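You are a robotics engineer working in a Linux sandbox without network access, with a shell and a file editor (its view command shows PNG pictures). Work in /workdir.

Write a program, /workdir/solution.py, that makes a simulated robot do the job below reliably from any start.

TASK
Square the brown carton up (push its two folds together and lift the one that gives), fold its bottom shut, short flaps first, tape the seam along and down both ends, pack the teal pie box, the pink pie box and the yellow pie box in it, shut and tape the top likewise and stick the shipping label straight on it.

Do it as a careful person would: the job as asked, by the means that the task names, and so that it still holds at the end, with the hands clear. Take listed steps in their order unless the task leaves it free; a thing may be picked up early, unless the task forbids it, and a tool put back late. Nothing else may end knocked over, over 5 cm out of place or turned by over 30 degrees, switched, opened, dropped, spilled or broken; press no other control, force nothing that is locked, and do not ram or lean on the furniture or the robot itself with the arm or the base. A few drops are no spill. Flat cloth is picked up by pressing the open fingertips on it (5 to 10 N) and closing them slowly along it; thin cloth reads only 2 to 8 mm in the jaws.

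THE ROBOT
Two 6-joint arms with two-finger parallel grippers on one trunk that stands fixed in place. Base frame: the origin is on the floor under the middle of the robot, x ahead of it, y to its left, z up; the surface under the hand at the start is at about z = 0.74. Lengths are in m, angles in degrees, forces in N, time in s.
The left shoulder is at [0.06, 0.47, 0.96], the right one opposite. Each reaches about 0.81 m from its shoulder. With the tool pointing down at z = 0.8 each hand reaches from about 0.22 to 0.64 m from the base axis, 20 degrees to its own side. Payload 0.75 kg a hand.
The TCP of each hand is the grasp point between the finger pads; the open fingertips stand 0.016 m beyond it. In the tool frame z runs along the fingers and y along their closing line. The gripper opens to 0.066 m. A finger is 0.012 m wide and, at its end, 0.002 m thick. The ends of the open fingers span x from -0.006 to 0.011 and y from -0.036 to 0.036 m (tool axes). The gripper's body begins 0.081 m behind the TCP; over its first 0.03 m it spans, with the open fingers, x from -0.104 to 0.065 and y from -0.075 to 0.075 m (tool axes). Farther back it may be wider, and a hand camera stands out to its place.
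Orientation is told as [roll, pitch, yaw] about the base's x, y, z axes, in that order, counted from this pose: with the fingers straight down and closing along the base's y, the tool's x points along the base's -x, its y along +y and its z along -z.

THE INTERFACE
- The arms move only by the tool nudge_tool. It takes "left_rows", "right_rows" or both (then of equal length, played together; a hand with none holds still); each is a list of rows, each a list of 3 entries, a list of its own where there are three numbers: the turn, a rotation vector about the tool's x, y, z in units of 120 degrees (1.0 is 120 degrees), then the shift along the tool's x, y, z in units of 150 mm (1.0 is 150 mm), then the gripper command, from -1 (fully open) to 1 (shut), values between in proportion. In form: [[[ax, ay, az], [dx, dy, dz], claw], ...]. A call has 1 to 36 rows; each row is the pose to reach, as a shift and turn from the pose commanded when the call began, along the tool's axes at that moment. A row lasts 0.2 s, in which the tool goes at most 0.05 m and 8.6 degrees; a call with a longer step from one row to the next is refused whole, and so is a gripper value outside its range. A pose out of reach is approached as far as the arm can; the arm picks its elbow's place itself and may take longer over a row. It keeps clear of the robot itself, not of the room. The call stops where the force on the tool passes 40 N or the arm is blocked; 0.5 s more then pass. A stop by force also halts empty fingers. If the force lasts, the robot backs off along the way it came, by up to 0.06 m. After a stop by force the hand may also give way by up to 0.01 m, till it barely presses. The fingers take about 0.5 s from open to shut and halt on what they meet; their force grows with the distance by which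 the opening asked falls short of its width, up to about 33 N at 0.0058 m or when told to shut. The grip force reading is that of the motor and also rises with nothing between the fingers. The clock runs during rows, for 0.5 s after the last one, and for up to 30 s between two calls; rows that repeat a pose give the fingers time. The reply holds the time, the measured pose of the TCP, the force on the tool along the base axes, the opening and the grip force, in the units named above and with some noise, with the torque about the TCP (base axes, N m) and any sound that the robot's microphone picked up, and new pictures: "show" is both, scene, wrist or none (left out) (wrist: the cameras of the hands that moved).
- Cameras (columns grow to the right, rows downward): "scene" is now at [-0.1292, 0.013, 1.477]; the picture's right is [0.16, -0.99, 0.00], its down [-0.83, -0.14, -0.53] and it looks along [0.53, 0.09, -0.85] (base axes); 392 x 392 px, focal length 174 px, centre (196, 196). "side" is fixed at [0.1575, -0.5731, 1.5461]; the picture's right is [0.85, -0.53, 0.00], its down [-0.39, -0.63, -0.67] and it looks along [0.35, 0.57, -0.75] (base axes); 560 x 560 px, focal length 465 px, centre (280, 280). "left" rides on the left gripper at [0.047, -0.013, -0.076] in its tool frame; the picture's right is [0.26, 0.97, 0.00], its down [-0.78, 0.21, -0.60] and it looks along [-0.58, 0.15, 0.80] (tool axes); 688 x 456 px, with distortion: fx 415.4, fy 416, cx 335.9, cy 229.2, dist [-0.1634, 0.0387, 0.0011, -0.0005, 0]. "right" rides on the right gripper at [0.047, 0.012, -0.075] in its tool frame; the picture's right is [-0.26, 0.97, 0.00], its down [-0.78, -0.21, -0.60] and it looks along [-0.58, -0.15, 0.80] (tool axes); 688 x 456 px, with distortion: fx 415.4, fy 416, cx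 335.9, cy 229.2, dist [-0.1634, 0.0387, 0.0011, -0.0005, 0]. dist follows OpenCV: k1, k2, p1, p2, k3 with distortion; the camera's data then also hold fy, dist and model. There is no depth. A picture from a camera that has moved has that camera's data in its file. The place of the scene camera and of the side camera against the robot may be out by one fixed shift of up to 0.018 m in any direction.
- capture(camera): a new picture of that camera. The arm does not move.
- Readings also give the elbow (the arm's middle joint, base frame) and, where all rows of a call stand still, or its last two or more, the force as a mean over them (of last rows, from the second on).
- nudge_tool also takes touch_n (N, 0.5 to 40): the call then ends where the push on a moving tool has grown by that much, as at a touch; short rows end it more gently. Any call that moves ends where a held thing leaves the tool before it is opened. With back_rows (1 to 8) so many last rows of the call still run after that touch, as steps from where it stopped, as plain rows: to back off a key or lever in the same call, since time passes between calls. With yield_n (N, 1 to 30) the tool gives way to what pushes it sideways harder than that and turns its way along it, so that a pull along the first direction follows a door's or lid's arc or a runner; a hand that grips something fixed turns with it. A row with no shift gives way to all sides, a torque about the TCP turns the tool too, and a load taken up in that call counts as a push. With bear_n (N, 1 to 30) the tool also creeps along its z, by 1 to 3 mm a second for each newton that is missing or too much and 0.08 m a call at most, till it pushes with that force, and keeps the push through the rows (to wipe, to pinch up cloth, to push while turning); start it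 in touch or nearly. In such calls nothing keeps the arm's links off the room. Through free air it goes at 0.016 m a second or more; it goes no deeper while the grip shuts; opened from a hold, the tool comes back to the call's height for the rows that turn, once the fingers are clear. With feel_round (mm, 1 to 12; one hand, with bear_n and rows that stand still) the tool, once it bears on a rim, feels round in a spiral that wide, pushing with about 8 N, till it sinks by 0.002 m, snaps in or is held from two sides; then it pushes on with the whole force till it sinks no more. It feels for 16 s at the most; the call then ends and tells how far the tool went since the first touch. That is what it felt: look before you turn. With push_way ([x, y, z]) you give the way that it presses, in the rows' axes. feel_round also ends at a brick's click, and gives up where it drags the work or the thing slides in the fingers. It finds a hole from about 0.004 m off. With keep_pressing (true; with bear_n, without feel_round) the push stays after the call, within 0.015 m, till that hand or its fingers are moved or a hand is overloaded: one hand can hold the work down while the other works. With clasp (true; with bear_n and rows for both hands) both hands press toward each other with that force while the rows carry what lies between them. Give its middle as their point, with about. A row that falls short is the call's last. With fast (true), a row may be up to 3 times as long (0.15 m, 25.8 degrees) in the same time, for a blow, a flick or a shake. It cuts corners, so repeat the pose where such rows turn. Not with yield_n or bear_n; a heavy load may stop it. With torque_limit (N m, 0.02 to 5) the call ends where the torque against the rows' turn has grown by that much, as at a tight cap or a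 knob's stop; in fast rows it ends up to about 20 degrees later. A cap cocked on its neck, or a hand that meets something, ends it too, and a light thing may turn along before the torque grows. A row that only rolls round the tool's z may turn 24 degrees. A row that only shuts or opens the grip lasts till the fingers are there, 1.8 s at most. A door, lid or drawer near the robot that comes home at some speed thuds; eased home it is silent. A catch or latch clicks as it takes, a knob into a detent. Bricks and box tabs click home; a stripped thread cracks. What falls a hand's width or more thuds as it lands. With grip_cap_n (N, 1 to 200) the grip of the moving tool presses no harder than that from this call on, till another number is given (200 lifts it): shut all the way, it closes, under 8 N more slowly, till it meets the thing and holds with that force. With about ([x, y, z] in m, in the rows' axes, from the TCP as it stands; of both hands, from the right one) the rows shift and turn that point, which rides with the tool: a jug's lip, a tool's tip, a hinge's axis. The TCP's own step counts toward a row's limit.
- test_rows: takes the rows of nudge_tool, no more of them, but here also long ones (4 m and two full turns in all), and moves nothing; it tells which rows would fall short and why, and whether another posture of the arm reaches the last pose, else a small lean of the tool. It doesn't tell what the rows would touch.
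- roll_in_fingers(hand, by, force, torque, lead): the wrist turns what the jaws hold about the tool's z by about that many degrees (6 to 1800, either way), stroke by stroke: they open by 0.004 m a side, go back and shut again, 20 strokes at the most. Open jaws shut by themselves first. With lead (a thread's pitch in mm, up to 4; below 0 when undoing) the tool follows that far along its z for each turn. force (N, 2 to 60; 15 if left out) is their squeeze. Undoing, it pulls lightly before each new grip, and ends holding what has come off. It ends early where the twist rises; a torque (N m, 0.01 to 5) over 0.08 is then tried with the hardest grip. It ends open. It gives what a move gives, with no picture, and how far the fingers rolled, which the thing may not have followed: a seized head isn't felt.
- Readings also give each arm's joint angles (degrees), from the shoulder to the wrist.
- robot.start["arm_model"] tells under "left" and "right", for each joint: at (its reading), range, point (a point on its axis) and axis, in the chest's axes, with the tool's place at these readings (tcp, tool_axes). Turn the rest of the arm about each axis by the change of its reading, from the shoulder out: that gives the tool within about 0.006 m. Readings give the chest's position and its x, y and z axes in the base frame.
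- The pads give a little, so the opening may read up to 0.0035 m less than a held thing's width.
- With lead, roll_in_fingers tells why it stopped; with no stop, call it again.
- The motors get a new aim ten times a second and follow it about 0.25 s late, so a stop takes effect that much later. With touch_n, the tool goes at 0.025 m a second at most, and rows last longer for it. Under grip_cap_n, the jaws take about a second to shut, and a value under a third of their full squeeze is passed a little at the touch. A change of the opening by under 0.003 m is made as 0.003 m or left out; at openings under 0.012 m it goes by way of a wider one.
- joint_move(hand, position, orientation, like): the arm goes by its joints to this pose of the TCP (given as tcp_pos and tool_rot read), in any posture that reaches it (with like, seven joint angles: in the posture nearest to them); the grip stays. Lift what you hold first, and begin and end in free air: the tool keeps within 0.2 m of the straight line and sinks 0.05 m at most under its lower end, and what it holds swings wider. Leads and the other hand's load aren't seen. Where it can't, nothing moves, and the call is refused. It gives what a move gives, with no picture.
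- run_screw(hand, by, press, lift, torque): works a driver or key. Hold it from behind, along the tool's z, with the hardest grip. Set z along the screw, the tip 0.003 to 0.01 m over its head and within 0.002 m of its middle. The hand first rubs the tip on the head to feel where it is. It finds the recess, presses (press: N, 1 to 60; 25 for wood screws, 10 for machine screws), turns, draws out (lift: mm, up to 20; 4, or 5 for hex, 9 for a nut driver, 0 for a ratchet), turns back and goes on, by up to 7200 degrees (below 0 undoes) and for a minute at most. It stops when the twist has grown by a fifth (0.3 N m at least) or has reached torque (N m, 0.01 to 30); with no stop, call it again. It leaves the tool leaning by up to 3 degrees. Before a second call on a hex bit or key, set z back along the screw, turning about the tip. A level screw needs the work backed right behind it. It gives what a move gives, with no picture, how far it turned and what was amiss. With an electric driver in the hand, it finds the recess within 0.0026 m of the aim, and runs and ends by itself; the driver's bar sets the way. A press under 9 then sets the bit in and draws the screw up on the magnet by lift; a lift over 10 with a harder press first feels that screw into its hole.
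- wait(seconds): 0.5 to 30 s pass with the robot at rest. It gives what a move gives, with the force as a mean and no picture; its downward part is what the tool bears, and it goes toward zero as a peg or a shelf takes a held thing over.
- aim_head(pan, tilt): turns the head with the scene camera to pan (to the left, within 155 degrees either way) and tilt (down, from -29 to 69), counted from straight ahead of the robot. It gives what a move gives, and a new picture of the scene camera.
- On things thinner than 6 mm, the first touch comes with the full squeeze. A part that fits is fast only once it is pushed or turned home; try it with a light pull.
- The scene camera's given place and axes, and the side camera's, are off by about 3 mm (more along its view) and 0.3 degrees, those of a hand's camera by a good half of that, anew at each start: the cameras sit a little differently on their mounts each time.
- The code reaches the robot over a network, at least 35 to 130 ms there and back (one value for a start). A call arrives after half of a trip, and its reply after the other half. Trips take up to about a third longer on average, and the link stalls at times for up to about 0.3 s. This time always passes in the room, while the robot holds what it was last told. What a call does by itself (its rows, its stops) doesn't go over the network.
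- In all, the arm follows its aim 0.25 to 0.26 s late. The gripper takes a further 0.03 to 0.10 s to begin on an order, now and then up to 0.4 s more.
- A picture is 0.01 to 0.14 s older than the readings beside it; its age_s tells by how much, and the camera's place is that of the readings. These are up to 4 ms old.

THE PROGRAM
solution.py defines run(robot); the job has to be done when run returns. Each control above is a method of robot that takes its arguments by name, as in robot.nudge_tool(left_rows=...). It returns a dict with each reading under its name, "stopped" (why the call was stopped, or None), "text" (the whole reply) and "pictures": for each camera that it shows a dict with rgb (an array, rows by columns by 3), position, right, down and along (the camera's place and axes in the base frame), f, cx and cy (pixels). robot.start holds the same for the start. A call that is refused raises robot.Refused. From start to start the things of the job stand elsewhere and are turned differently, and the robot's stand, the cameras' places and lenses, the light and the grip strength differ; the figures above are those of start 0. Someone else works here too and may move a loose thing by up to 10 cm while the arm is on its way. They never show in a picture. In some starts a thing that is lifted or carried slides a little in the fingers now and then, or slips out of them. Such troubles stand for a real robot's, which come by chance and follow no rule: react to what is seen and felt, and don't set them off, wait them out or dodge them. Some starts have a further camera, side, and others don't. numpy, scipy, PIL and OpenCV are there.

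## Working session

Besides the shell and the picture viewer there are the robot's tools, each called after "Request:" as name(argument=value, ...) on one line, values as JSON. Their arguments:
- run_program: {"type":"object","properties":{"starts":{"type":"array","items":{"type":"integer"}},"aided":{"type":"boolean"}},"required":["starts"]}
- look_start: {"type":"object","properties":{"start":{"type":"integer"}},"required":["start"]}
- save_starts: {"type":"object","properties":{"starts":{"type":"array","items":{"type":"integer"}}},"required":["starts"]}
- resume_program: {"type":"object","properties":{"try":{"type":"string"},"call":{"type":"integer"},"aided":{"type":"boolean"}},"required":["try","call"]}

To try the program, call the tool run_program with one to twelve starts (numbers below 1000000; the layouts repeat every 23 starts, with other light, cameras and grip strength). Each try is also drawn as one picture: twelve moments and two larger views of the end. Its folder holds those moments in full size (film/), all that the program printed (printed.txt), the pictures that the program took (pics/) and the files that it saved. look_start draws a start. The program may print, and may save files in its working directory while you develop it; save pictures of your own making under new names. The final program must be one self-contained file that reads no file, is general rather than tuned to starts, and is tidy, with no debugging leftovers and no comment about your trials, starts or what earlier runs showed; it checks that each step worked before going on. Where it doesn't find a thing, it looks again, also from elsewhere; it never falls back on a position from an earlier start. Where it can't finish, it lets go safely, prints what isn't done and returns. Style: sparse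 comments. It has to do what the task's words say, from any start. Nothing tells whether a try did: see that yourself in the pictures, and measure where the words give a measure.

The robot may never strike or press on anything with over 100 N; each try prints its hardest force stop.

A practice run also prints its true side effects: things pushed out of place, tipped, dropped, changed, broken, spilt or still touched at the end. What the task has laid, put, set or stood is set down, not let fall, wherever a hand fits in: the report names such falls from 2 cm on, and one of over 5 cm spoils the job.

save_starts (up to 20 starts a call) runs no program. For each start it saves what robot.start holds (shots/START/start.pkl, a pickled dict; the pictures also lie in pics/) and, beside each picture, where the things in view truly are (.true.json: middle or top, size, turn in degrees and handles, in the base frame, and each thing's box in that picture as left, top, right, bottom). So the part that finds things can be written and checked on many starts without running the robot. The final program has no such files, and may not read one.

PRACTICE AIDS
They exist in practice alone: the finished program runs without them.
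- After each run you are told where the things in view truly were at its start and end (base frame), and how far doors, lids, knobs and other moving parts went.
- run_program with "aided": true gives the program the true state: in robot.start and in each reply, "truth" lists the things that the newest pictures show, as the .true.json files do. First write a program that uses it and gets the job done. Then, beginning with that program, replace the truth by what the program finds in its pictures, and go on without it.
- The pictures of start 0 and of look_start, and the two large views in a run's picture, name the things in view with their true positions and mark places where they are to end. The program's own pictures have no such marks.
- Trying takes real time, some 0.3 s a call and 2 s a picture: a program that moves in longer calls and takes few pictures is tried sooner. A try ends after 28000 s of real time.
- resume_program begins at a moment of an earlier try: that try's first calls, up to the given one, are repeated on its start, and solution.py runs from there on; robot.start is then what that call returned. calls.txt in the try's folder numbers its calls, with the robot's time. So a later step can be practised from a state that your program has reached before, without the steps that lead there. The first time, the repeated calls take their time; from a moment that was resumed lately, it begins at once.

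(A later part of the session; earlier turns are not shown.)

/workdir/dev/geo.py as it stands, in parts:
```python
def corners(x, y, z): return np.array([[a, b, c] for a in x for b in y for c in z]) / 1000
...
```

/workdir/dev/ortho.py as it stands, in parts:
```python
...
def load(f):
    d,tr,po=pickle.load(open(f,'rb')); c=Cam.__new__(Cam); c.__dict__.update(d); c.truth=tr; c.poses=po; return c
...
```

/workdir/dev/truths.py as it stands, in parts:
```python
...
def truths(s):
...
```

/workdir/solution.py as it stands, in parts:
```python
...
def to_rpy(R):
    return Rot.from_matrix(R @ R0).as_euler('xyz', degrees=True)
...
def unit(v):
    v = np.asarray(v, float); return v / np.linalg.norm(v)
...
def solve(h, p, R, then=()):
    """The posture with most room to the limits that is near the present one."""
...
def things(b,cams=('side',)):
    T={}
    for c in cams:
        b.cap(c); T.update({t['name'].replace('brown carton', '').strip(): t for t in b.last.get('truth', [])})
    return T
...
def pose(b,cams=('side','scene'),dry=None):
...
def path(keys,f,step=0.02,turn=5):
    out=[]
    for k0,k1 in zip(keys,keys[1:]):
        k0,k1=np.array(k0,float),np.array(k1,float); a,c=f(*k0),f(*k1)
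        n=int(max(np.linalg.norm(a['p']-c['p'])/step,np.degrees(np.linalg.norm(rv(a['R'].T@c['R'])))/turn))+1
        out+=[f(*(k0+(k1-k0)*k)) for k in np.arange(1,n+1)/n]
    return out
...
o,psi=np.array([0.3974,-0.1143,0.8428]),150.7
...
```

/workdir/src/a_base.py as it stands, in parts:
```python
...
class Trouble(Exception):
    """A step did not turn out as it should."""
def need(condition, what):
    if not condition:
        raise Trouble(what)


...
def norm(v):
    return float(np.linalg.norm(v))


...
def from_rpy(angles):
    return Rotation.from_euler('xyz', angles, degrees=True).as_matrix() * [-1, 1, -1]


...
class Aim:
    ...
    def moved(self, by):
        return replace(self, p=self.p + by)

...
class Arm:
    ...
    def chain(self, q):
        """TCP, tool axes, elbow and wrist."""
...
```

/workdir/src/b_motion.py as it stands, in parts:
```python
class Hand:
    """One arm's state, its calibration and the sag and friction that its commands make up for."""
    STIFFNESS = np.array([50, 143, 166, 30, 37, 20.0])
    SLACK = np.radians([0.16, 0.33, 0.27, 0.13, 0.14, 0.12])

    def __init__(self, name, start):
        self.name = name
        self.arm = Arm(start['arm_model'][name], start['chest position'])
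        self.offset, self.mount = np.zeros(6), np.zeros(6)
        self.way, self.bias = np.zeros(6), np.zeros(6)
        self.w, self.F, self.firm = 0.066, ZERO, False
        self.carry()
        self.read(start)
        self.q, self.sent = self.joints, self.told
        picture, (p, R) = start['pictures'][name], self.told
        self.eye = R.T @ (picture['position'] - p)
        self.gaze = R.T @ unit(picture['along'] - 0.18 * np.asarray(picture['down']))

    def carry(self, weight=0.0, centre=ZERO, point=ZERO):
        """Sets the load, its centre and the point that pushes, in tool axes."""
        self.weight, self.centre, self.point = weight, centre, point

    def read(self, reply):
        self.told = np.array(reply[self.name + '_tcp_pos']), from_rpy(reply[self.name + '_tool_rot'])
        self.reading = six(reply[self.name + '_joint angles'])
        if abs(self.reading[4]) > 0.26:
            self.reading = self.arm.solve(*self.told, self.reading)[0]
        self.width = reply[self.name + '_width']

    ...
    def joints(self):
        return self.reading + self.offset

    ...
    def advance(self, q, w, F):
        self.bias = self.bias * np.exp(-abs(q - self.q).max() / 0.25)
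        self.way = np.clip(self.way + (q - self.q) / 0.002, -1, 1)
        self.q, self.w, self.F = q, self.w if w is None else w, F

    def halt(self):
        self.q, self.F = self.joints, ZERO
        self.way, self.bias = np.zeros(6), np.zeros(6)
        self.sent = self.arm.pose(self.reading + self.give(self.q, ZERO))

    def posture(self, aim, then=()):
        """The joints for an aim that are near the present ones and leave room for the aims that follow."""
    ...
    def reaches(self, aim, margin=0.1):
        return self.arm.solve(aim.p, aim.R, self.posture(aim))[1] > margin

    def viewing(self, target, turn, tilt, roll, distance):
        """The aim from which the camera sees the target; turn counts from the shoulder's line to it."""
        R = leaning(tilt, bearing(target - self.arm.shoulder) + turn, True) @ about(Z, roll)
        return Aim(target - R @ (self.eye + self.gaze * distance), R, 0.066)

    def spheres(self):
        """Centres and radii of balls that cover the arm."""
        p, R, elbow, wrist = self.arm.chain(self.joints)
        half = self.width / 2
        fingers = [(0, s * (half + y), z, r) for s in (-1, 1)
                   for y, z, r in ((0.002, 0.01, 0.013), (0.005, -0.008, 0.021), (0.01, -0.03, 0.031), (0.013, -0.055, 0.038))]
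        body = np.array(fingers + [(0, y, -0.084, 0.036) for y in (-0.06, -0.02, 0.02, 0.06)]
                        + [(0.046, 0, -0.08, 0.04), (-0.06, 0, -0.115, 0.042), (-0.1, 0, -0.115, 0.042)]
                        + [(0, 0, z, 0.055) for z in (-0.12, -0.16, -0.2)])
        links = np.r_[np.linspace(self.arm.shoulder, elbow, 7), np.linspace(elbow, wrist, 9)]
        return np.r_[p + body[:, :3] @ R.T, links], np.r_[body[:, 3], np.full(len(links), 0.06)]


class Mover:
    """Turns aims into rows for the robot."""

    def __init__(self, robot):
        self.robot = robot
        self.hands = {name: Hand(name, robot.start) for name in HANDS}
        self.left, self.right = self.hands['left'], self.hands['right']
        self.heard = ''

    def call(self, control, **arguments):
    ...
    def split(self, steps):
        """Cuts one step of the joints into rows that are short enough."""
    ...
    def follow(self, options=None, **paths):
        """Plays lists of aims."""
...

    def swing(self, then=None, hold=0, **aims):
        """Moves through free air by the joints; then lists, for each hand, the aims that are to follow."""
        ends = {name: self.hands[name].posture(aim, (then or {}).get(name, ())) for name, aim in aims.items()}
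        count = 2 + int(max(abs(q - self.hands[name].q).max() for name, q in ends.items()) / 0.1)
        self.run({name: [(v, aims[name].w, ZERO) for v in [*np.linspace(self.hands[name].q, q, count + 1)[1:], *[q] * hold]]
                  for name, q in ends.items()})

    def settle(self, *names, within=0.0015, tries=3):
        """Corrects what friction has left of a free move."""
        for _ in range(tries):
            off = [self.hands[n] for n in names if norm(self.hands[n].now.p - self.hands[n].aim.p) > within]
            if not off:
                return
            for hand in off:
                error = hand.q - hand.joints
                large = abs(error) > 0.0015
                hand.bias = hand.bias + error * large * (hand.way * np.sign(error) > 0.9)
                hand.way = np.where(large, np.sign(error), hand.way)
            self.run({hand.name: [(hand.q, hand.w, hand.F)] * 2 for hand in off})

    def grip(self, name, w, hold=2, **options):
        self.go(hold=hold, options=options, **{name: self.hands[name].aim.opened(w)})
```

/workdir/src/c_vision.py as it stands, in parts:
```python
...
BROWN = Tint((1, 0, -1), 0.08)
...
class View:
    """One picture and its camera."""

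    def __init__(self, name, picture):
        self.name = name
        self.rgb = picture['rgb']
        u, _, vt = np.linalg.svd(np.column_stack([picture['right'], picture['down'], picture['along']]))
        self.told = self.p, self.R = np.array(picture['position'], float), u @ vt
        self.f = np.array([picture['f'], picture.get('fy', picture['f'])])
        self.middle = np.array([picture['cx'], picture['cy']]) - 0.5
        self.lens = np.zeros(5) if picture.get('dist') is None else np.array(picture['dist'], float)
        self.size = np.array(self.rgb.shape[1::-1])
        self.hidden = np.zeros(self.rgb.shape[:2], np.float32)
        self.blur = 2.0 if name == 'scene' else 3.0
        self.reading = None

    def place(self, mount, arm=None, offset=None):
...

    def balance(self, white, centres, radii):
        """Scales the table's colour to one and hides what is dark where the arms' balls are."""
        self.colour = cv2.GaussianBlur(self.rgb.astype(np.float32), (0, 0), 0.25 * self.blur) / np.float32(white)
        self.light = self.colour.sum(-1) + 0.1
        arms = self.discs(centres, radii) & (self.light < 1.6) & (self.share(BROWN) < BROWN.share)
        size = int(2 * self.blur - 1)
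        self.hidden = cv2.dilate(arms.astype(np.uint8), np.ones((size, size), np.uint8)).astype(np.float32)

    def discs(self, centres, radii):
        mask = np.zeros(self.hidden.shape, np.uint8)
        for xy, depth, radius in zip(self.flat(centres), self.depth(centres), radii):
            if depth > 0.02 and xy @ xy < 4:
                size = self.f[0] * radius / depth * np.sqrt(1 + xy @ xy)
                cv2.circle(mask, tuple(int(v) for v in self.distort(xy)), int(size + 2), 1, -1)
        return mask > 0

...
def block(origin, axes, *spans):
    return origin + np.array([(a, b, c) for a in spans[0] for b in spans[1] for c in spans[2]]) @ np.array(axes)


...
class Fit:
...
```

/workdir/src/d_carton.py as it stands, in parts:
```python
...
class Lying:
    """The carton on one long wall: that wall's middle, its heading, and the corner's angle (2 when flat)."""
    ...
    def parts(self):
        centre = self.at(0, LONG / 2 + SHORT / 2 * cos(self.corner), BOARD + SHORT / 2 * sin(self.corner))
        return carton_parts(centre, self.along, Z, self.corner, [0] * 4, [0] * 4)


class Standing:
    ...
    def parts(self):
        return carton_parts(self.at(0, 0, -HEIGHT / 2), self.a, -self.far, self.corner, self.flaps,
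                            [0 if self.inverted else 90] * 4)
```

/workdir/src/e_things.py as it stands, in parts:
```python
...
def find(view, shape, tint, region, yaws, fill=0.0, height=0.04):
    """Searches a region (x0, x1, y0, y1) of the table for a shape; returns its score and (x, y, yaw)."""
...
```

```bash
cd /workdir && python3 - <<'EOF'
import re
s=open('src/b_motion.py').read()
i=s.index('    def spheres(self):'); j=s.index('class Mover:')
s=s[:i]+'''    def balls(self, q=None):
        """Centres and radii of balls that fill the arm and its load."""
        p, R, elbow, wrist = self.arm.chain(self.joints if q is None else q)
        fingers = FINGER + Y * (self.width if q is None else self.w) / 2
        tool = p + np.concatenate([fingers, fingers * [1, -1, 1], GRIPPER, self.load]) @ R.T
        links = np.r_[np.linspace(p - 0.13 * R[:, 2], wrist, 4), np.linspace(wrist, elbow, 9),
                      np.linspace(elbow, self.arm.shoulder, 7)]
        return np.r_[tool, links], np.r_[np.zeros(len(tool)), np.full(len(links), 0.042)]


'''+s[j:]
s=s.replace('''class Hand:
''','''def lattice(*spans):
    axes = [np.linspace(a, b, 2 + int((b - a) / 0.018)) for a, b in spans]
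    return np.stack(np.meshgrid(*axes), -1).reshape(-1, 3)


FINGER = np.concatenate([lattice(x, y, (z, z)) for x, y, z in [
    ((-0.004, 0.006), (0, 0.002), TIP), ((-0.01, 0.011), (0, 0.008), 0.002), ((-0.016, 0.017), (0, 0.014), -0.014),
    ((-0.022, 0.022), (0.003, 0.02), -0.03), ((-0.028, 0.028), (0.006, 0.027), -0.045),
    ((-0.028, 0.028), (0.006, 0.027), -0.06)]])
FINGER = np.unique(FINGER, axis=0)
GRIPPER = np.concatenate([lattice((-0.022, 0.022), (-0.076, 0.076), (-0.096, -0.072)),
                          lattice((0.035, 0.058), (-0.033, 0.033), (-0.09, -0.068)),
                          lattice((-0.12, -0.04), (-0.024, 0.024), (-0.135, -0.095))])


class Hand:
''',1)
s=s.replace('''    def carry(self, weight=0.0, centre=ZERO, point=ZERO):
        """Sets the load, its centre and the point that pushes, in tool axes."""
        self.weight, self.centre, self.point = weight, centre, point
''','''    def carry(self, weight=0.0, load=np.zeros((0, 3)), centre=ZERO, point=ZERO):
        """Sets the load's weight and, in tool axes, its outline, its centre and the point that pushes."""
        self.weight, self.load, self.centre, self.point = weight, load, centre, point
''')
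i=s.index('    def swing(self'); j=s.index('    def settle(')
s=s[:i]+'''    def swing(self, hand, q, w=None):
        """Goes straight by the joints."""
        if hand.q[4] * q[4] < 0.01 and min(abs(hand.q[4]), abs(q[4])) < 0.2 or hand.q[4] * q[4] < 0:
            return self.jump(hand, q)
        count = 2 + int(abs(q - hand.q).max() / 0.12)
        self.run({hand.name: [(v, w, ZERO) for v in np.linspace(hand.q, q, count + 1)[1:]]})

    def jump(self, hand, q):
        """A move by the joints that also passes the wrist's straight posture and sets the command anew."""
        hand.advance(q, None, ZERO)
        order = hand.order()
        p, R = hand.arm.pose(order)
        try:
            stopped = self.call('joint_move', hand=hand.name, position=p.tolist(), orientation=to_rpy(R).tolist(),
                                like=np.insert(np.degrees(order), 2, 0).tolist())['stopped']
            need(not stopped, 'a move was stopped: %s' % stopped)
        except Trouble:
            hand.halt()
            raise
        hand.sent, hand.lost = (p, R), False

'''+s[j:]
s=s.replace("if hand.q[4] * q[4] < 0.01 and min(abs(hand.q[4]), abs(q[4])) < 0.2 or hand.q[4] * q[4] < 0:","if hand.q[4] * q[4] < 0:")
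s=s.replace("self.w, self.F, self.firm = 0.066, ZERO, False","self.w, self.F, self.firm, self.lost = 0.066, ZERO, False, True")
s=s.replace("        self.q, self.F = self.joints, ZERO\n","        self.q, self.F, self.lost = self.joints, ZERO, True\n")
s=s.replace("        self.q, self.sent = self.joints, self.told\n","        self.halt()\n")
open('src/b_motion.py','w').write(s)

s=open('src/c_vision.py').read()
s=s.replace("    def __init__(self, name, picture):\n        self.name = name\n","    def __init__(self, name, picture, balls, reading=None):\n        self.name, self.balls, self.reading = name, balls, reading\n")
s=s.replace("        self.reading = None\n","")
s=s.replace("def balance(self, white, centres, radii):","def balance(self, white):").replace("arms = self.discs(centres, radii) &","arms = self.discs(*self.balls) &")
s=s.replace("size = self.f[0] * radius / depth","size = self.f[0] * (radius + 0.015) / depth")
open('src/c_vision.py','w').write(s)
EOF
cat > src/f_bot.py <<'EOF'
# ---------------------------------------------------------------- the robot in its room

def box(*spans):
    return block(ZERO, np.eye(3), *spans)


def gap(points, corners):
    """Signed distances from points to a block."""
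    edges = corners[[4, 2, 1]] - corners[0]
    sizes = np.linalg.norm(edges, axis=1)
    local = (points - corners[0]) @ (edges / sizes[:, None]).T
    beyond = np.maximum(-local, local - sizes)
    return np.linalg.norm(beyond.clip(0), axis=-1) + beyond.max(-1).clip(max=0)


def clearance(balls, blocks):
    centres, radii = balls
    return min((gap(centres, corners) - radii).min() for corners in blocks)


AWAY = {name: Aim(np.array([0.36, 0.45 * side, 1.08]), from_rpy(ZERO), 0.066) for name, side in zip(HANDS, (1, -1))}


class Bot(Mover):
    """Looks with the cameras and moves round the things that it knows of."""

    def __init__(self, robot):
        super().__init__(robot)
        self.head, self.white = np.zeros(6), {}
        self.edge = self.carton = self.gun = self.label = None
        self.pies = {}
        self.things = {'robot': [box((-0.5, 0.18), (-0.7, 0.7), (0, 0.84))],
                       'table': [box((0.18, 1.2), (-1, 1), (0, TABLE))],
                       'leaflet': [box((0.72, 1.2), (-0.45, 0.05), (0, 1.0))],
                       'unknown': [box((0.18, 1.2), (-1, 1), (0, 0.82))]}

    def snap(self, name):
        balls = [np.concatenate(both) for both in zip(self.left.balls(), self.right.balls())]
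        picture = self.robot.capture(camera=name)['pictures'][name]
        view = View(name, picture, balls, self.hands[name].reading if name in HANDS else None)
        self.place(view)
        return view

    def place(self, view):
        hand = self.hands.get(view.name)
        view.place(*((hand.mount, hand.arm, hand.offset) if hand else (self.head,)))

    def view(self, name):
        view = self.snap(name)
        view.balance(self.white[name])
        return view

    def view_from(self, name, target, *how):
        self.travel(name, self.hands[name].viewing(target, *how))
        return self.view(name)

    def obstacles(self, *but):
        blocks = [corners for name, thing in self.things.items() if name not in but for corners in thing]
        return blocks + (self.carton.parts() if self.carton and 'carton' not in but else [])

    def room(self, hand, q):
        """How far the arm in the posture q stays from everything."""
        centres, radii = balls = hand.balls(q)
        others, sizes = (self.right if hand is self.left else self.left).balls()
        apart = np.linalg.norm(centres[::3, None] - others[::2], axis=-1) - radii[::3, None] - sizes[::2]
        return min(clearance(balls, self.obstacles()), apart.min() - 0.02)

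    def travel(self, name, aim, then=()):
        """Goes to an aim through free air, in a posture that suits the aims that follow."""
        hand = self.hands[name]
        goal = hand.posture(aim, then)
        need(hand.arm.solve(aim.p, aim.R, goal)[1] > -0.1, 'the %s hand cannot reach its place' % name)

        def raised(q, by):
            p, R = hand.arm.pose(q)
            inward = unit((hand.arm.shoulder - p) * [1, 1, 0])
            return hand.arm.solve(p + by * (Z + 0.4 * inward), R, q)[0]

        def margin(route):
            legs = zip([hand.q] + route, route)
            return min(self.room(hand, q) for a, b in legs for q in np.linspace(a, b, 2 + int(abs(b - a).max() / 0.15)))

        enough = min(0.03, self.room(hand, hand.q), self.room(hand, goal)) - 0.004
        routes = [[goal]]
        for by in (0.06, 0.12, 0.2):
            first, last = raised(hand.q, by), raised(goal, by)
            routes += [[first, goal], [last, goal], [first, last, goal]]
        routes.append([first, hand.posture(AWAY[name]), last, goal])
        for q in next((route for route in routes if margin(route) > enough), None) or max(routes, key=margin):
            self.swing(hand, q)
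        if hand.lost or abs(hand.q - hand.joints).max() > 0.04:
            self.jump(hand, goal)
        if aim.w is not None and aim.w != hand.w:
            self.grip(name, aim.w, 1)


EOF
cat > src/g_survey.py <<'EOF'
# ---------------------------------------------------------------- survey and calibration

HEAD_AIMS = (-6, 38), (-12, 50), (4, 46)
CALIBRATION_VIEWS = {
    'left': [(-50, 20, 10, 0.36), (-40, 20, 30, 0.33), (-50, 20, -80, 0.27), (-30, 20, -100, 0.31), (10, 20, 40, 0.3),
             (40, 20, 0, 0.35), (70, 20, 100, 0.35)],
    'right': [(80, 20, 0, 0.41), (100, -40, -10, 0.27), (10, -15, -90, 0.27), (-20, 20, -10, 0.34), (-70, 20, -30, 0.36),
              (-100, -50, -80, 0.34), (-30, -5, 100, 0.26)]}


def flat_parts(values):
    return Lying(*values, 2).parts()


def find_flat(bot, view):
    score, place = find(view, flat_parts, BROWN, (bot.edge - 0.02, 0.75, -0.45, 0.2), range(-175, 0, 8), height=0.01)
    found = fit(flat_parts, place, [0.02, 0.02, 8], [view], BROWN)
    return found.values if score > 0.5 and found.match > 0.5 else None


def survey(bot):
    """Finds the table's edge and the flat carton with the scene camera."""
    for name in HANDS:
        bot.travel(name, AWAY[name])
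    for pan, tilt in HEAD_AIMS:
        bot.call('aim_head', pan=pan, tilt=tilt)
        view = bot.snap('scene')
        bot.white['scene'] = table_white([view])
        view.balance(bot.white['scene'])
        bot.edge = table_edge(view)
        place = find_flat(bot, view)
        if place is not None:
            bot.carton = Lying(*place, 2)
            return view
    raise Trouble('the flat carton was not found')


def calibration_views(bot, hand):
    views = []
    for how in CALIBRATION_VIEWS[hand.name]:
        aim = hand.viewing(bot.carton.at(0, 0.18, 0) + Y * (0.08 if hand is bot.left else -0.02), *how)
        inward = unit((hand.arm.shoulder - aim.p) * [1, 1, 0])
        for slid in (aim.moved(inward * by) for by in np.arange(0, 0.13, 0.02)):
            if hand.reaches(slid, 0.15) and bot.room(hand, hand.posture(slid)) > 0.03:
                bot.travel(hand.name, slid)
                bot.grip(hand.name, hand.w, 1)
                views.append(bot.snap(hand.name))
                break
    bot.travel(hand.name, AWAY[hand.name])
    bot.white[hand.name] = table_white(views)
    for view in views:
        view.balance(bot.white[hand.name])
    return views


def solve_calibration(bot, views):
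    """Fits the joints' offsets and the cameras' mounts so that all views agree on the flat carton."""
    def shape(values):
        bot.head = values[3:9]
        for hand, own in zip(bot.hands.values(), values[9:].reshape(2, 12)):
            hand.q = hand.q + own[:6] - hand.offset
            hand.offset, hand.mount = own[:6], own[6:]
        for view in views:
            bot.place(view)
        return flat_parts(values[:3])

    def mount(shift, turn):
        return np.r_[[shift] * 3, np.radians([turn] * 3)]

    arm = np.r_[np.radians([1, 0.5, 0.5, 2, 2, 2]), mount(0.002, 0.2)]
    found = fit(shape, np.r_[bot.carton.values[:3], np.zeros(30)], np.r_[0.02, 0.02, 3, mount(0.012, 0.3), arm, arm],
                views, BROWN, (0.045, 0.025, 0.012, 0.006, 0.003, 0.002), 0.0003)
    shape(found.values)
    return found


def calibrate(bot):
    before = survey(bot)
    views = [view for hand in bot.hands.values() for view in calibration_views(bot, hand)]
    after = bot.view('scene')
    place = find_flat(bot, after)
    need(place is not None and abs((place - bot.carton.values[:3]) / [0.003, 0.003, 1]).max() < 1, 'the carton was moved')
    found = solve_calibration(bot, [before, after] + views)
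    need(found.match > 0.7, 'the cameras do not agree on the carton')
    bot.carton, bot.edge = Lying(*found.values[:3], 2), table_edge(after)


EOF
cat > dev/hooks.py <<'EOF'

# ======================= DEV HOOKS =======================
import pickle, time, glob, os, traceback
np.set_printoptions(precision=4, suppress=True, linewidth=200)
DRY = globals().get('DRY', False)
_LOG = open('log.txt', 'w')
NC = [0]; LAST = [None]; TRUTH = {}; T0 = time.time(); TAG = ['start']
def log(*a): print('c%d' % NC[0], *a, file=_LOG, flush=True)
class Spy:
    def __init__(s, r): s.r = r; s.start = r.start; s.Refused = r.Refused
    def __getattr__(s, k):
        def f(**a):
            try: rep = getattr(s.r, k)(**a)
            except s.r.Refused as e: NC[0] += 1; log('REFUSED', k, e); raise
            NC[0] += 1; LAST[0] = rep
            if rep.get('stopped'): log('STOP', rep['stopped'])
            extra = [l for l in rep['text'].split('\n') if l and not l.startswith(('left', 'right', 'chest', 'head', 't:', 'pictures', 'stop'))]
            if extra and k != 'capture': log('TEXT', [e[:150] for e in extra])
            if k == 'capture':
                T = {}
                for t in rep.get('truth', []): T.setdefault(t['name'].replace('brown carton', 'C').strip(), []).append(t)
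                TRUTH.update(T); s.seen = T
            return rep
        return f
_snap = Bot.snap
def snap(self, name):
    v = _snap(self, name)
    if not DRY:
        os.makedirs('v', exist_ok=True); d = dict(v.__dict__); d['rgb'] = cv2.imencode('.png', v.rgb)[1]; d.pop('hidden')
        pickle.dump(dict(view=d, truth=self.robot.seen, white=self.white, carton=self.carton and self.carton.values), open('v/%04d_%s_%s.pkl' % (NC[0], TAG[0], name), 'wb'))
    return v
Bot.snap = snap
def pack_state(o):
    if isinstance(o, (Hand, Arm, Lying, Standing)) or type(o).__name__ in ('Grip',): return ('@', type(o).__name__, pack_state(o.__dict__))
    if isinstance(o, dict): return {k: pack_state(v) for k, v in o.items()}
    return o
def unpack_state(o):
    if isinstance(o, tuple) and len(o) == 3 and isinstance(o[0], str) and o[0] == '@':
        c = globals()[o[1]]; x = c.__new__(c); x.__dict__.update(unpack_state(o[2])); return x
    if isinstance(o, dict): return {k: unpack_state(v) for k, v in o.items()}
    return o
def keep(bot, name):
    log('KEEP', name, 'real %.0f' % (time.time() - T0))
    pickle.dump((NC[0], pack_state({k: v for k, v in bot.__dict__.items() if k not in ('robot', 'left', 'right')})), open(name + '.state', 'wb'))
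def restore(robot, run, name):
    n, d = pickle.load(open(glob.glob('/workdir/runs/%s*/%s.state' % (run, name))[0], 'rb')); NC[0] = n
    bot = Bot.__new__(Bot); bot.__dict__.update(unpack_state(d)); bot.left, bot.right = bot.hands['left'], bot.hands['right']; bot.robot = robot
    return bot
_fit = fit
def fit(shape, guess, spread, views, *a, **k):
    t = time.time(); f = _fit(shape, guess, spread, views, *a, **k)
    log('  fit', ''.join(v.name[0] for v in views), f.values[:8].round(4), 'sd', f.doubt[:8].round(4) if len(guess) < 9 else '', 'match %.2f n %d %.1fs' % (f.match, f.count, time.time() - t)); return f
EOF
cat > dev/m1.py <<'EOF'
def run(robot):
    bot = Bot(Spy(robot)); TAG[0] = 'cal'
    try:
        try: calibrate(bot)
        except Trouble as e: log('TROUBLE', e)
        t = TRUTH.get('C'); log('truth', t and (t[0]['centre'], t[0]['yaw']), 'edge', bot.edge, 'head', bot.head)
        for h in bot.hands.values(): log(h.name, np.degrees(h.offset).round(2), (h.mount * 1e3).round(1))
        keep(bot, 'cal'); TAG[0] = 'things'
        bot.view('left'); bot.view('right')
        bot.view_from('left', np.array([0.44, 0.2, 0.76]), 0, -25, 0, 0.36)
        bot.view_from('left', np.array([0.62, 0.14, 0.8]), 0, -10, 0, 0.3)
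        bot.travel('left', AWAY['left'])
        bot.view_from('right', np.array([0.5, -0.52, 0.76]), 0, -25, 0, 0.36)
    except Exception: log(traceback.format_exc())
EOF
cat > dev/dry2.py <<'EOF'
# dry run of solution.py with an ideal robot and perception that returns what is expected
import pickle,sys,os,numpy as np,traceback,time
sys.path.insert(0,'/workdir/dev'); from truths import truths
src=open('/workdir/solution.py').read(); os.makedirs('/tmp/dry',exist_ok=True); os.chdir('/tmp/dry')
LAY=pickle.load(open('/workdir/dev/layouts.pkl','rb'))
def one(s):
    st=pickle.load(open('/workdir/shots/%d/start.pkl'%s,'rb')); G={'DRY':True}; exec(compile(src,'solution.py','exec'),G); T=truths(s); B=[]; out=[]
    G.update(LAY=LAY[s],TT=T,OUT=out); exec(open('/workdir/dev/dryhooks.py').read(),G)
    class Fake:
        class Refused(Exception): pass
        def __init__(f): f.start=st; f.d=dict(st,text='',stopped=None)
        def move(f,**k):
            d=f.d=dict(f.d)
            for h,b in G['BOT'][0].hands.items():
                q=b.q-b.offset; p,R=b.arm.pose(q); d[h+'_tcp_pos']=p.tolist(); d[h+'_tool_rot']=G['to_rpy'](R).tolist(); d[h+'_joint angles']=np.degrees(np.insert(q,2,0)).tolist(); d[h+'_width']=G['dry_width'](b)
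            d['text']=G['dry_text'](); return d
        nudge_tool=joint_move=wait=move
        def capture(f,camera): return st
        def aim_head(f,pan,tilt): return f.d
    t=time.time(); G['run'](Fake()); L=open('log.txt').read().split('\n')
    print(s,'calls',G['NC'][0],'%.0fs'%(time.time()-t),*['\n   '+l for l in G['dry_report']()+[l[:200] for l in L if 'TROUBLE' in l or 'NOTE' in l]])
    if any('Traceback' in l for l in L): print('\n'.join(L[-7:]))
for s in sys.argv[1:] or range(23): one(int(s))
EOF
cat > dev/dryhooks.py <<'EOF'
import traceback
BOT=[None]; WORST={}
_init=Bot.__init__
def __init__(s,r): _init(s,r); BOT[0]=s
Bot.__init__=__init__
View.balance=lambda s,w:None
def table_white(v): return 1
def table_edge(v): return LAY['edge']
def fit(shape,guess,spread,*a,**k): return Fit(np.array(guess,float),np.array(spread)*0.1,1.0,200)
def find_flat(bot,view): t=TT['brown carton'][0]; return np.r_[t['centre'][:2],t['yaw']]
def dry_width(h): return h.w
def dry_text(): return ''
def _where():
    fs=[f for f in traceback.extract_stack() if f.filename=='solution.py' and f.name not in('run','go','follow','swing','jump','settle','grip','attempt','wrapped')]
    return '%s:%d'%(fs[-1].name,fs[-1].lineno) if fs[-1].name not in ('travel','view_from') else 'T/%s:%d'%([f for f in fs if f.name not in('travel','view_from')][-1].name,[f for f in fs if f.name not in('travel','view_from')][-1].lineno)
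def _check(bot,paths):
    w=_where(); n=max(map(len,paths.values()))
    def bad(k,v,lim):
        if v<lim: WORST.setdefault(w,{})[k]=min(WORST.get(w,{}).get(k,9),v)
    for i in sorted({*range(0,n,2),n-1}):
        B={}
        for name,h in bot.hands.items():
            q,wd,_=paths[name][min(i,len(paths[name])-1)] if name in paths else (h.q,None,0); old=h.w; h.w=old if wd is None else wd; ld=h.load; h.load=ld[:0]; B[name]=h.balls(q); h.w=old; h.load=ld
            if name not in paths: continue
            bad(name[0]+'lim',h.arm.room(q).min(),0.08); bad(name[0]+'straight',q[2]-0.196,0.25); bad(name[0]+'sing',abs(q[4]),0.1)
            for k,t in bot.things.items(): bad(name[0]+':'+k,clearance(B[name],t),-0.006 if k=='table' else 0.004)
            if bot.carton and w.startswith('T/'): bad(name[0]+':carton',clearance(B[name],bot.carton.parts()),0.01)
        (a,r),(b,s)=B.values(); bad('arms',(np.linalg.norm(a[::2,None]-b[::2],axis=-1)-r[::2,None]-s[::2]).min(),0.02)
_run=Mover.run; _jump=Mover.jump
def _r(s,paths,**o): _check(s,paths); _run(s,paths,**o)
def _j(s,h,q):
    ok=WORST.copy(); _check(s,{h.name:[(v,None,0) for v in np.linspace(h.q,q,16)]}); WORST.get(_where(),{}).pop(h.name[0]+'sing',0); _jump(s,h,q)
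Mover.run=_r; Mover.jump=_j
def dry_report(): return [k+' '+' '.join('%s %.0f'%(a,b*1e3) for a,b in v.items()) for k,v in WORST.items() if v]
EOF
cat > b.sh <<'EOF'
#!/bin/sh
# b.sh MAIN [dry starts...] : dev build
cd /workdir; m=$1; shift; cat src/*.py dev/hooks.py $m > solution.py; python3 -m py_compile solution.py && [ -n "$1" ] && python3 dev/dry2.py "$@" 2>&1 | tail -60; true
EOF
chmod +x b.sh; ./b.sh dev/m1.py 0 2 4 9 22
```

```text
0 calls 53 1s
    need(hand.arm.solve(aim.p, aim.R, goal)[1] > -0.1, 'the %s hand cannot reach its place' % name)
    ~~~~^^^^^^^^^^^^^^^^^^^^^^^^^^^^^^^^^^^^^^^^^^^^^^^^^^^^^^^^^^^^^^^^^^^^^^^^^^^^^^^^^^^^^^^^^^^
  File "solution.py", line 24, in need
    raise Trouble(what)
Trouble: the left hand cannot reach its place


2 calls 53 1s 
   T/calibration_views:990 lstraight 236 rstraight 230 
   calibration_views:991 lstraight 236 rstraight 230
    need(hand.arm.solve(aim.p, aim.R, goal)[1] > -0.1, 'the %s hand cannot reach its place' % name)
    ~~~~^^^^^^^^^^^^^^^^^^^^^^^^^^^^^^^^^^^^^^^^^^^^^^^^^^^^^^^^^^^^^^^^^^^^^^^^^^^^^^^^^^^^^^^^^^^
  File "solution.py", line 24, in need
    raise Trouble(what)
Trouble: the left hand cannot reach its place


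4 calls 53 1s 
   T/calibration_views:990 rstraight 228 
   calibration_views:991 rstraight 228
    need(hand.arm.solve(aim.p, aim.R, goal)[1] > -0.1, 'the %s hand cannot reach its place' % name)
    ~~~~^^^^^^^^^^^^^^^^^^^^^^^^^^^^^^^^^^^^^^^^^^^^^^^^^^^^^^^^^^^^^^^^^^^^^^^^^^^^^^^^^^^^^^^^^^^
  File "solution.py", line 24, in need
    raise Trouble(what)
Trouble: the left hand cannot reach its place


9 calls 53 1s
    need(hand.arm.solve(aim.p, aim.R, goal)[1] > -0.1, 'the %s hand cannot reach its place' % name)
    ~~~~^^^^^^^^^^^^^^^^^^^^^^^^^^^^^^^^^^^^^^^^^^^^^^^^^^^^^^^^^^^^^^^^^^^^^^^^^^^^^^^^^^^^^^^^^^^
  File "solution.py", line 24, in need
    raise Trouble(what)
Trouble: the left hand cannot reach its place


22 calls 53 1s
    need(hand.arm.solve(aim.p, aim.R, goal)[1] > -0.1, 'the %s hand cannot reach its place' % name)
    ~~~~^^^^^^^^^^^^^^^^^^^^^^^^^^^^^^^^^^^^^^^^^^^^^^^^^^^^^^^^^^^^^^^^^^^^^^^^^^^^^^^^^^^^^^^^^^^
  File "solution.py", line 24, in need
    raise Trouble(what)
Trouble: the left hand cannot reach its place
```

```bash
cd /workdir && python3 - <<'EOF'
s=open('src/f_bot.py').read()
s=s.replace('''    def view_from(self, name, target, *how):
        self.travel(name, self.hands[name].viewing(target, *how))
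        return self.view(name)
''','''    def view_from(self, name, target, distance=0.33, turn=0, tilt=-20):
        """A picture of the target from as steeply above it as the hand can get."""
        hand = self.hands[name]
        aims = [hand.viewing(target, turn, t, 0, distance) for t in range(tilt, 50, 6)]
        aims = [aim for aim in aims if hand.reaches(aim, 0.2) and self.room(hand, hand.posture(aim)) > 0.03]
        need(aims, 'the %s hand cannot get a view' % name)
        self.travel(name, aims[0])
        return self.view(name)
''')
open('src/f_bot.py','w').write(s)
s=open('dev/m1.py').read()
s=s.replace("0.76]), 0, -25, 0, 0.36)","0.76]), 0.36)").replace(", 0, -10, 0, 0.3)",", 0.3)")
open('dev/m1.py','w').write(s)
EOF
sed -i 's/q\[2\]-0.196,0.25/q[2]-0.196,0.14/' dev/dryhooks.py; ./b.sh dev/m1.py $(seq 0 22)
```

```text
  File "<string>", line 15, in _where
IndexError: list index out of range


16 calls 53 1s
    ~~~~~~~~^^^^^^^^^^^^^^^^^^^^^^^^^^^^^^^^^^^^^^^^^^^^^^^^^^^^^^^^^^^^^^^^^^^^^^^^^^^^
  File "<string>", line 30, in _r
  File "<string>", line 17, in _check
  File "<string>", line 15, in _where
IndexError: list index out of range


17 calls 53 1s
    ~~~~~~~~^^^^^^^^^^^^^^^^^^^^^^^^^^^^^^^^^^^^^^^^^^^^^^^^^^^^^^^^^^^^^^^^^^^^^^^^^^^^
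  File "<string>", line 30, in _r
  File "<string>", line 17, in _check
  File "<string>", line 15, in _where
IndexError: list index out of range


18 calls 53 1s
    ~~~~~~~~^^^^^^^^^^^^^^^^^^^^^^^^^^^^^^^^^^^^^^^^^^^^^^^^^^^^^^^^^^^^^^^^^^^^^^^^^^^^
  File "<string>", line 30, in _r
  File "<string>", line 17, in _check
  File "<string>", line 15, in _where
IndexError: list index out of range


19 calls 53 1s
    ~~~~~~~~^^^^^^^^^^^^^^^^^^^^^^^^^^^^^^^^^^^^^^^^^^^^^^^^^^^^^^^^^^^^^^^^^^^^^^^^^^^^
  File "<string>", line 30, in _r
  File "<string>", line 17, in _check
  File "<string>", line 15, in _where
IndexError: list index out of range


20 calls 53 1s
    ~~~~~~~~^^^^^^^^^^^^^^^^^^^^^^^^^^^^^^^^^^^^^^^^^^^^^^^^^^^^^^^^^^^^^^^^^^^^^^^^^^^^
  File "<string>", line 30, in _r
  File "<string>", line 17, in _check
  File "<string>", line 15, in _where
IndexError: list index out of range


21 calls 53 1s
    ~~~~~~~~^^^^^^^^^^^^^^^^^^^^^^^^^^^^^^^^^^^^^^^^^^^^^^^^^^^^^^^^^^^^^^^^^^^^^^^^^^^^
  File "<string>", line 30, in _r
  File "<string>", line 17, in _check
  File "<string>", line 15, in _where
IndexError: list index out of range


22 calls 53 1s
    ~~~~~~~~^^^^^^^^^^^^^^^^^^^^^^^^^^^^^^^^^^^^^^^^^^^^^^^^^^^^^^^^^^^^^^^^^^^^^^^^^^^^
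  File "<string>", line 30, in _r
  File "<string>", line 17, in _check
  File "<string>", line 15, in _where
IndexError: list index out of range
```

```bash
cd /workdir && python3 - <<'EOF'
s=open('dev/dryhooks.py').read()
i=s.index('def _where'); j=s.index('def _check')
s=s[:i]+'''def _where():
    fs=[f for f in traceback.extract_stack() if f.filename=='solution.py']; tr=any(f.name=='travel' for f in fs)
    fs=[f for f in fs if f.name not in('go','follow','swing','jump','settle','grip','attempt','wrapped','travel','view_from')]
    if fs[-1].name=='run' and len(fs)>1: fs.pop()
    return ('T/' if tr else '')+'%s:%d'%(fs[-1].name,fs[-1].lineno)
'''+s[j:]
open('dev/dryhooks.py','w').write(s)
s=open('dev/dry2.py').read()
s=s.replace("""    print(s,'calls',G['NC'][0],'%.0fs'%(time.time()-t),*['\\n   '+l for l in G['dry_report']()+[l[:200] for l in L if 'TROUBLE' in l or 'NOTE' in l]])
    if any('Traceback' in l for l in L): print('\\n'.join(L[-7:]))""","""    print(s,'c%d'%G['NC'][0],' | '.join(G['dry_report']()+[l[:200] for l in L if 'TROUBLE' in l or 'NOTE' in l]))
    if any('Traceback' in l for l in L): print('\\n'.join(L[-9:])); sys.exit()""")
open('dev/dry2.py','w').write(s)
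EOF
./b.sh dev/m1.py $(seq 0 22) | tr '\n' ';'
```

```text
0 c60 ;1 c60 ;2 c60 ;3 c60 ;4 c60 ;5 c60 ;6 c60 ;7 c60 ;8 c60 ;9 c60 ;10 c60 ;11 c60 ;12 c60 ;13 c60 ;14 c60 ;15 c60 ;16 c60 ;17 c60 ;18 c60 ;19 c60 ;20 c60 ;21 c60 ;22 c60 ;
```

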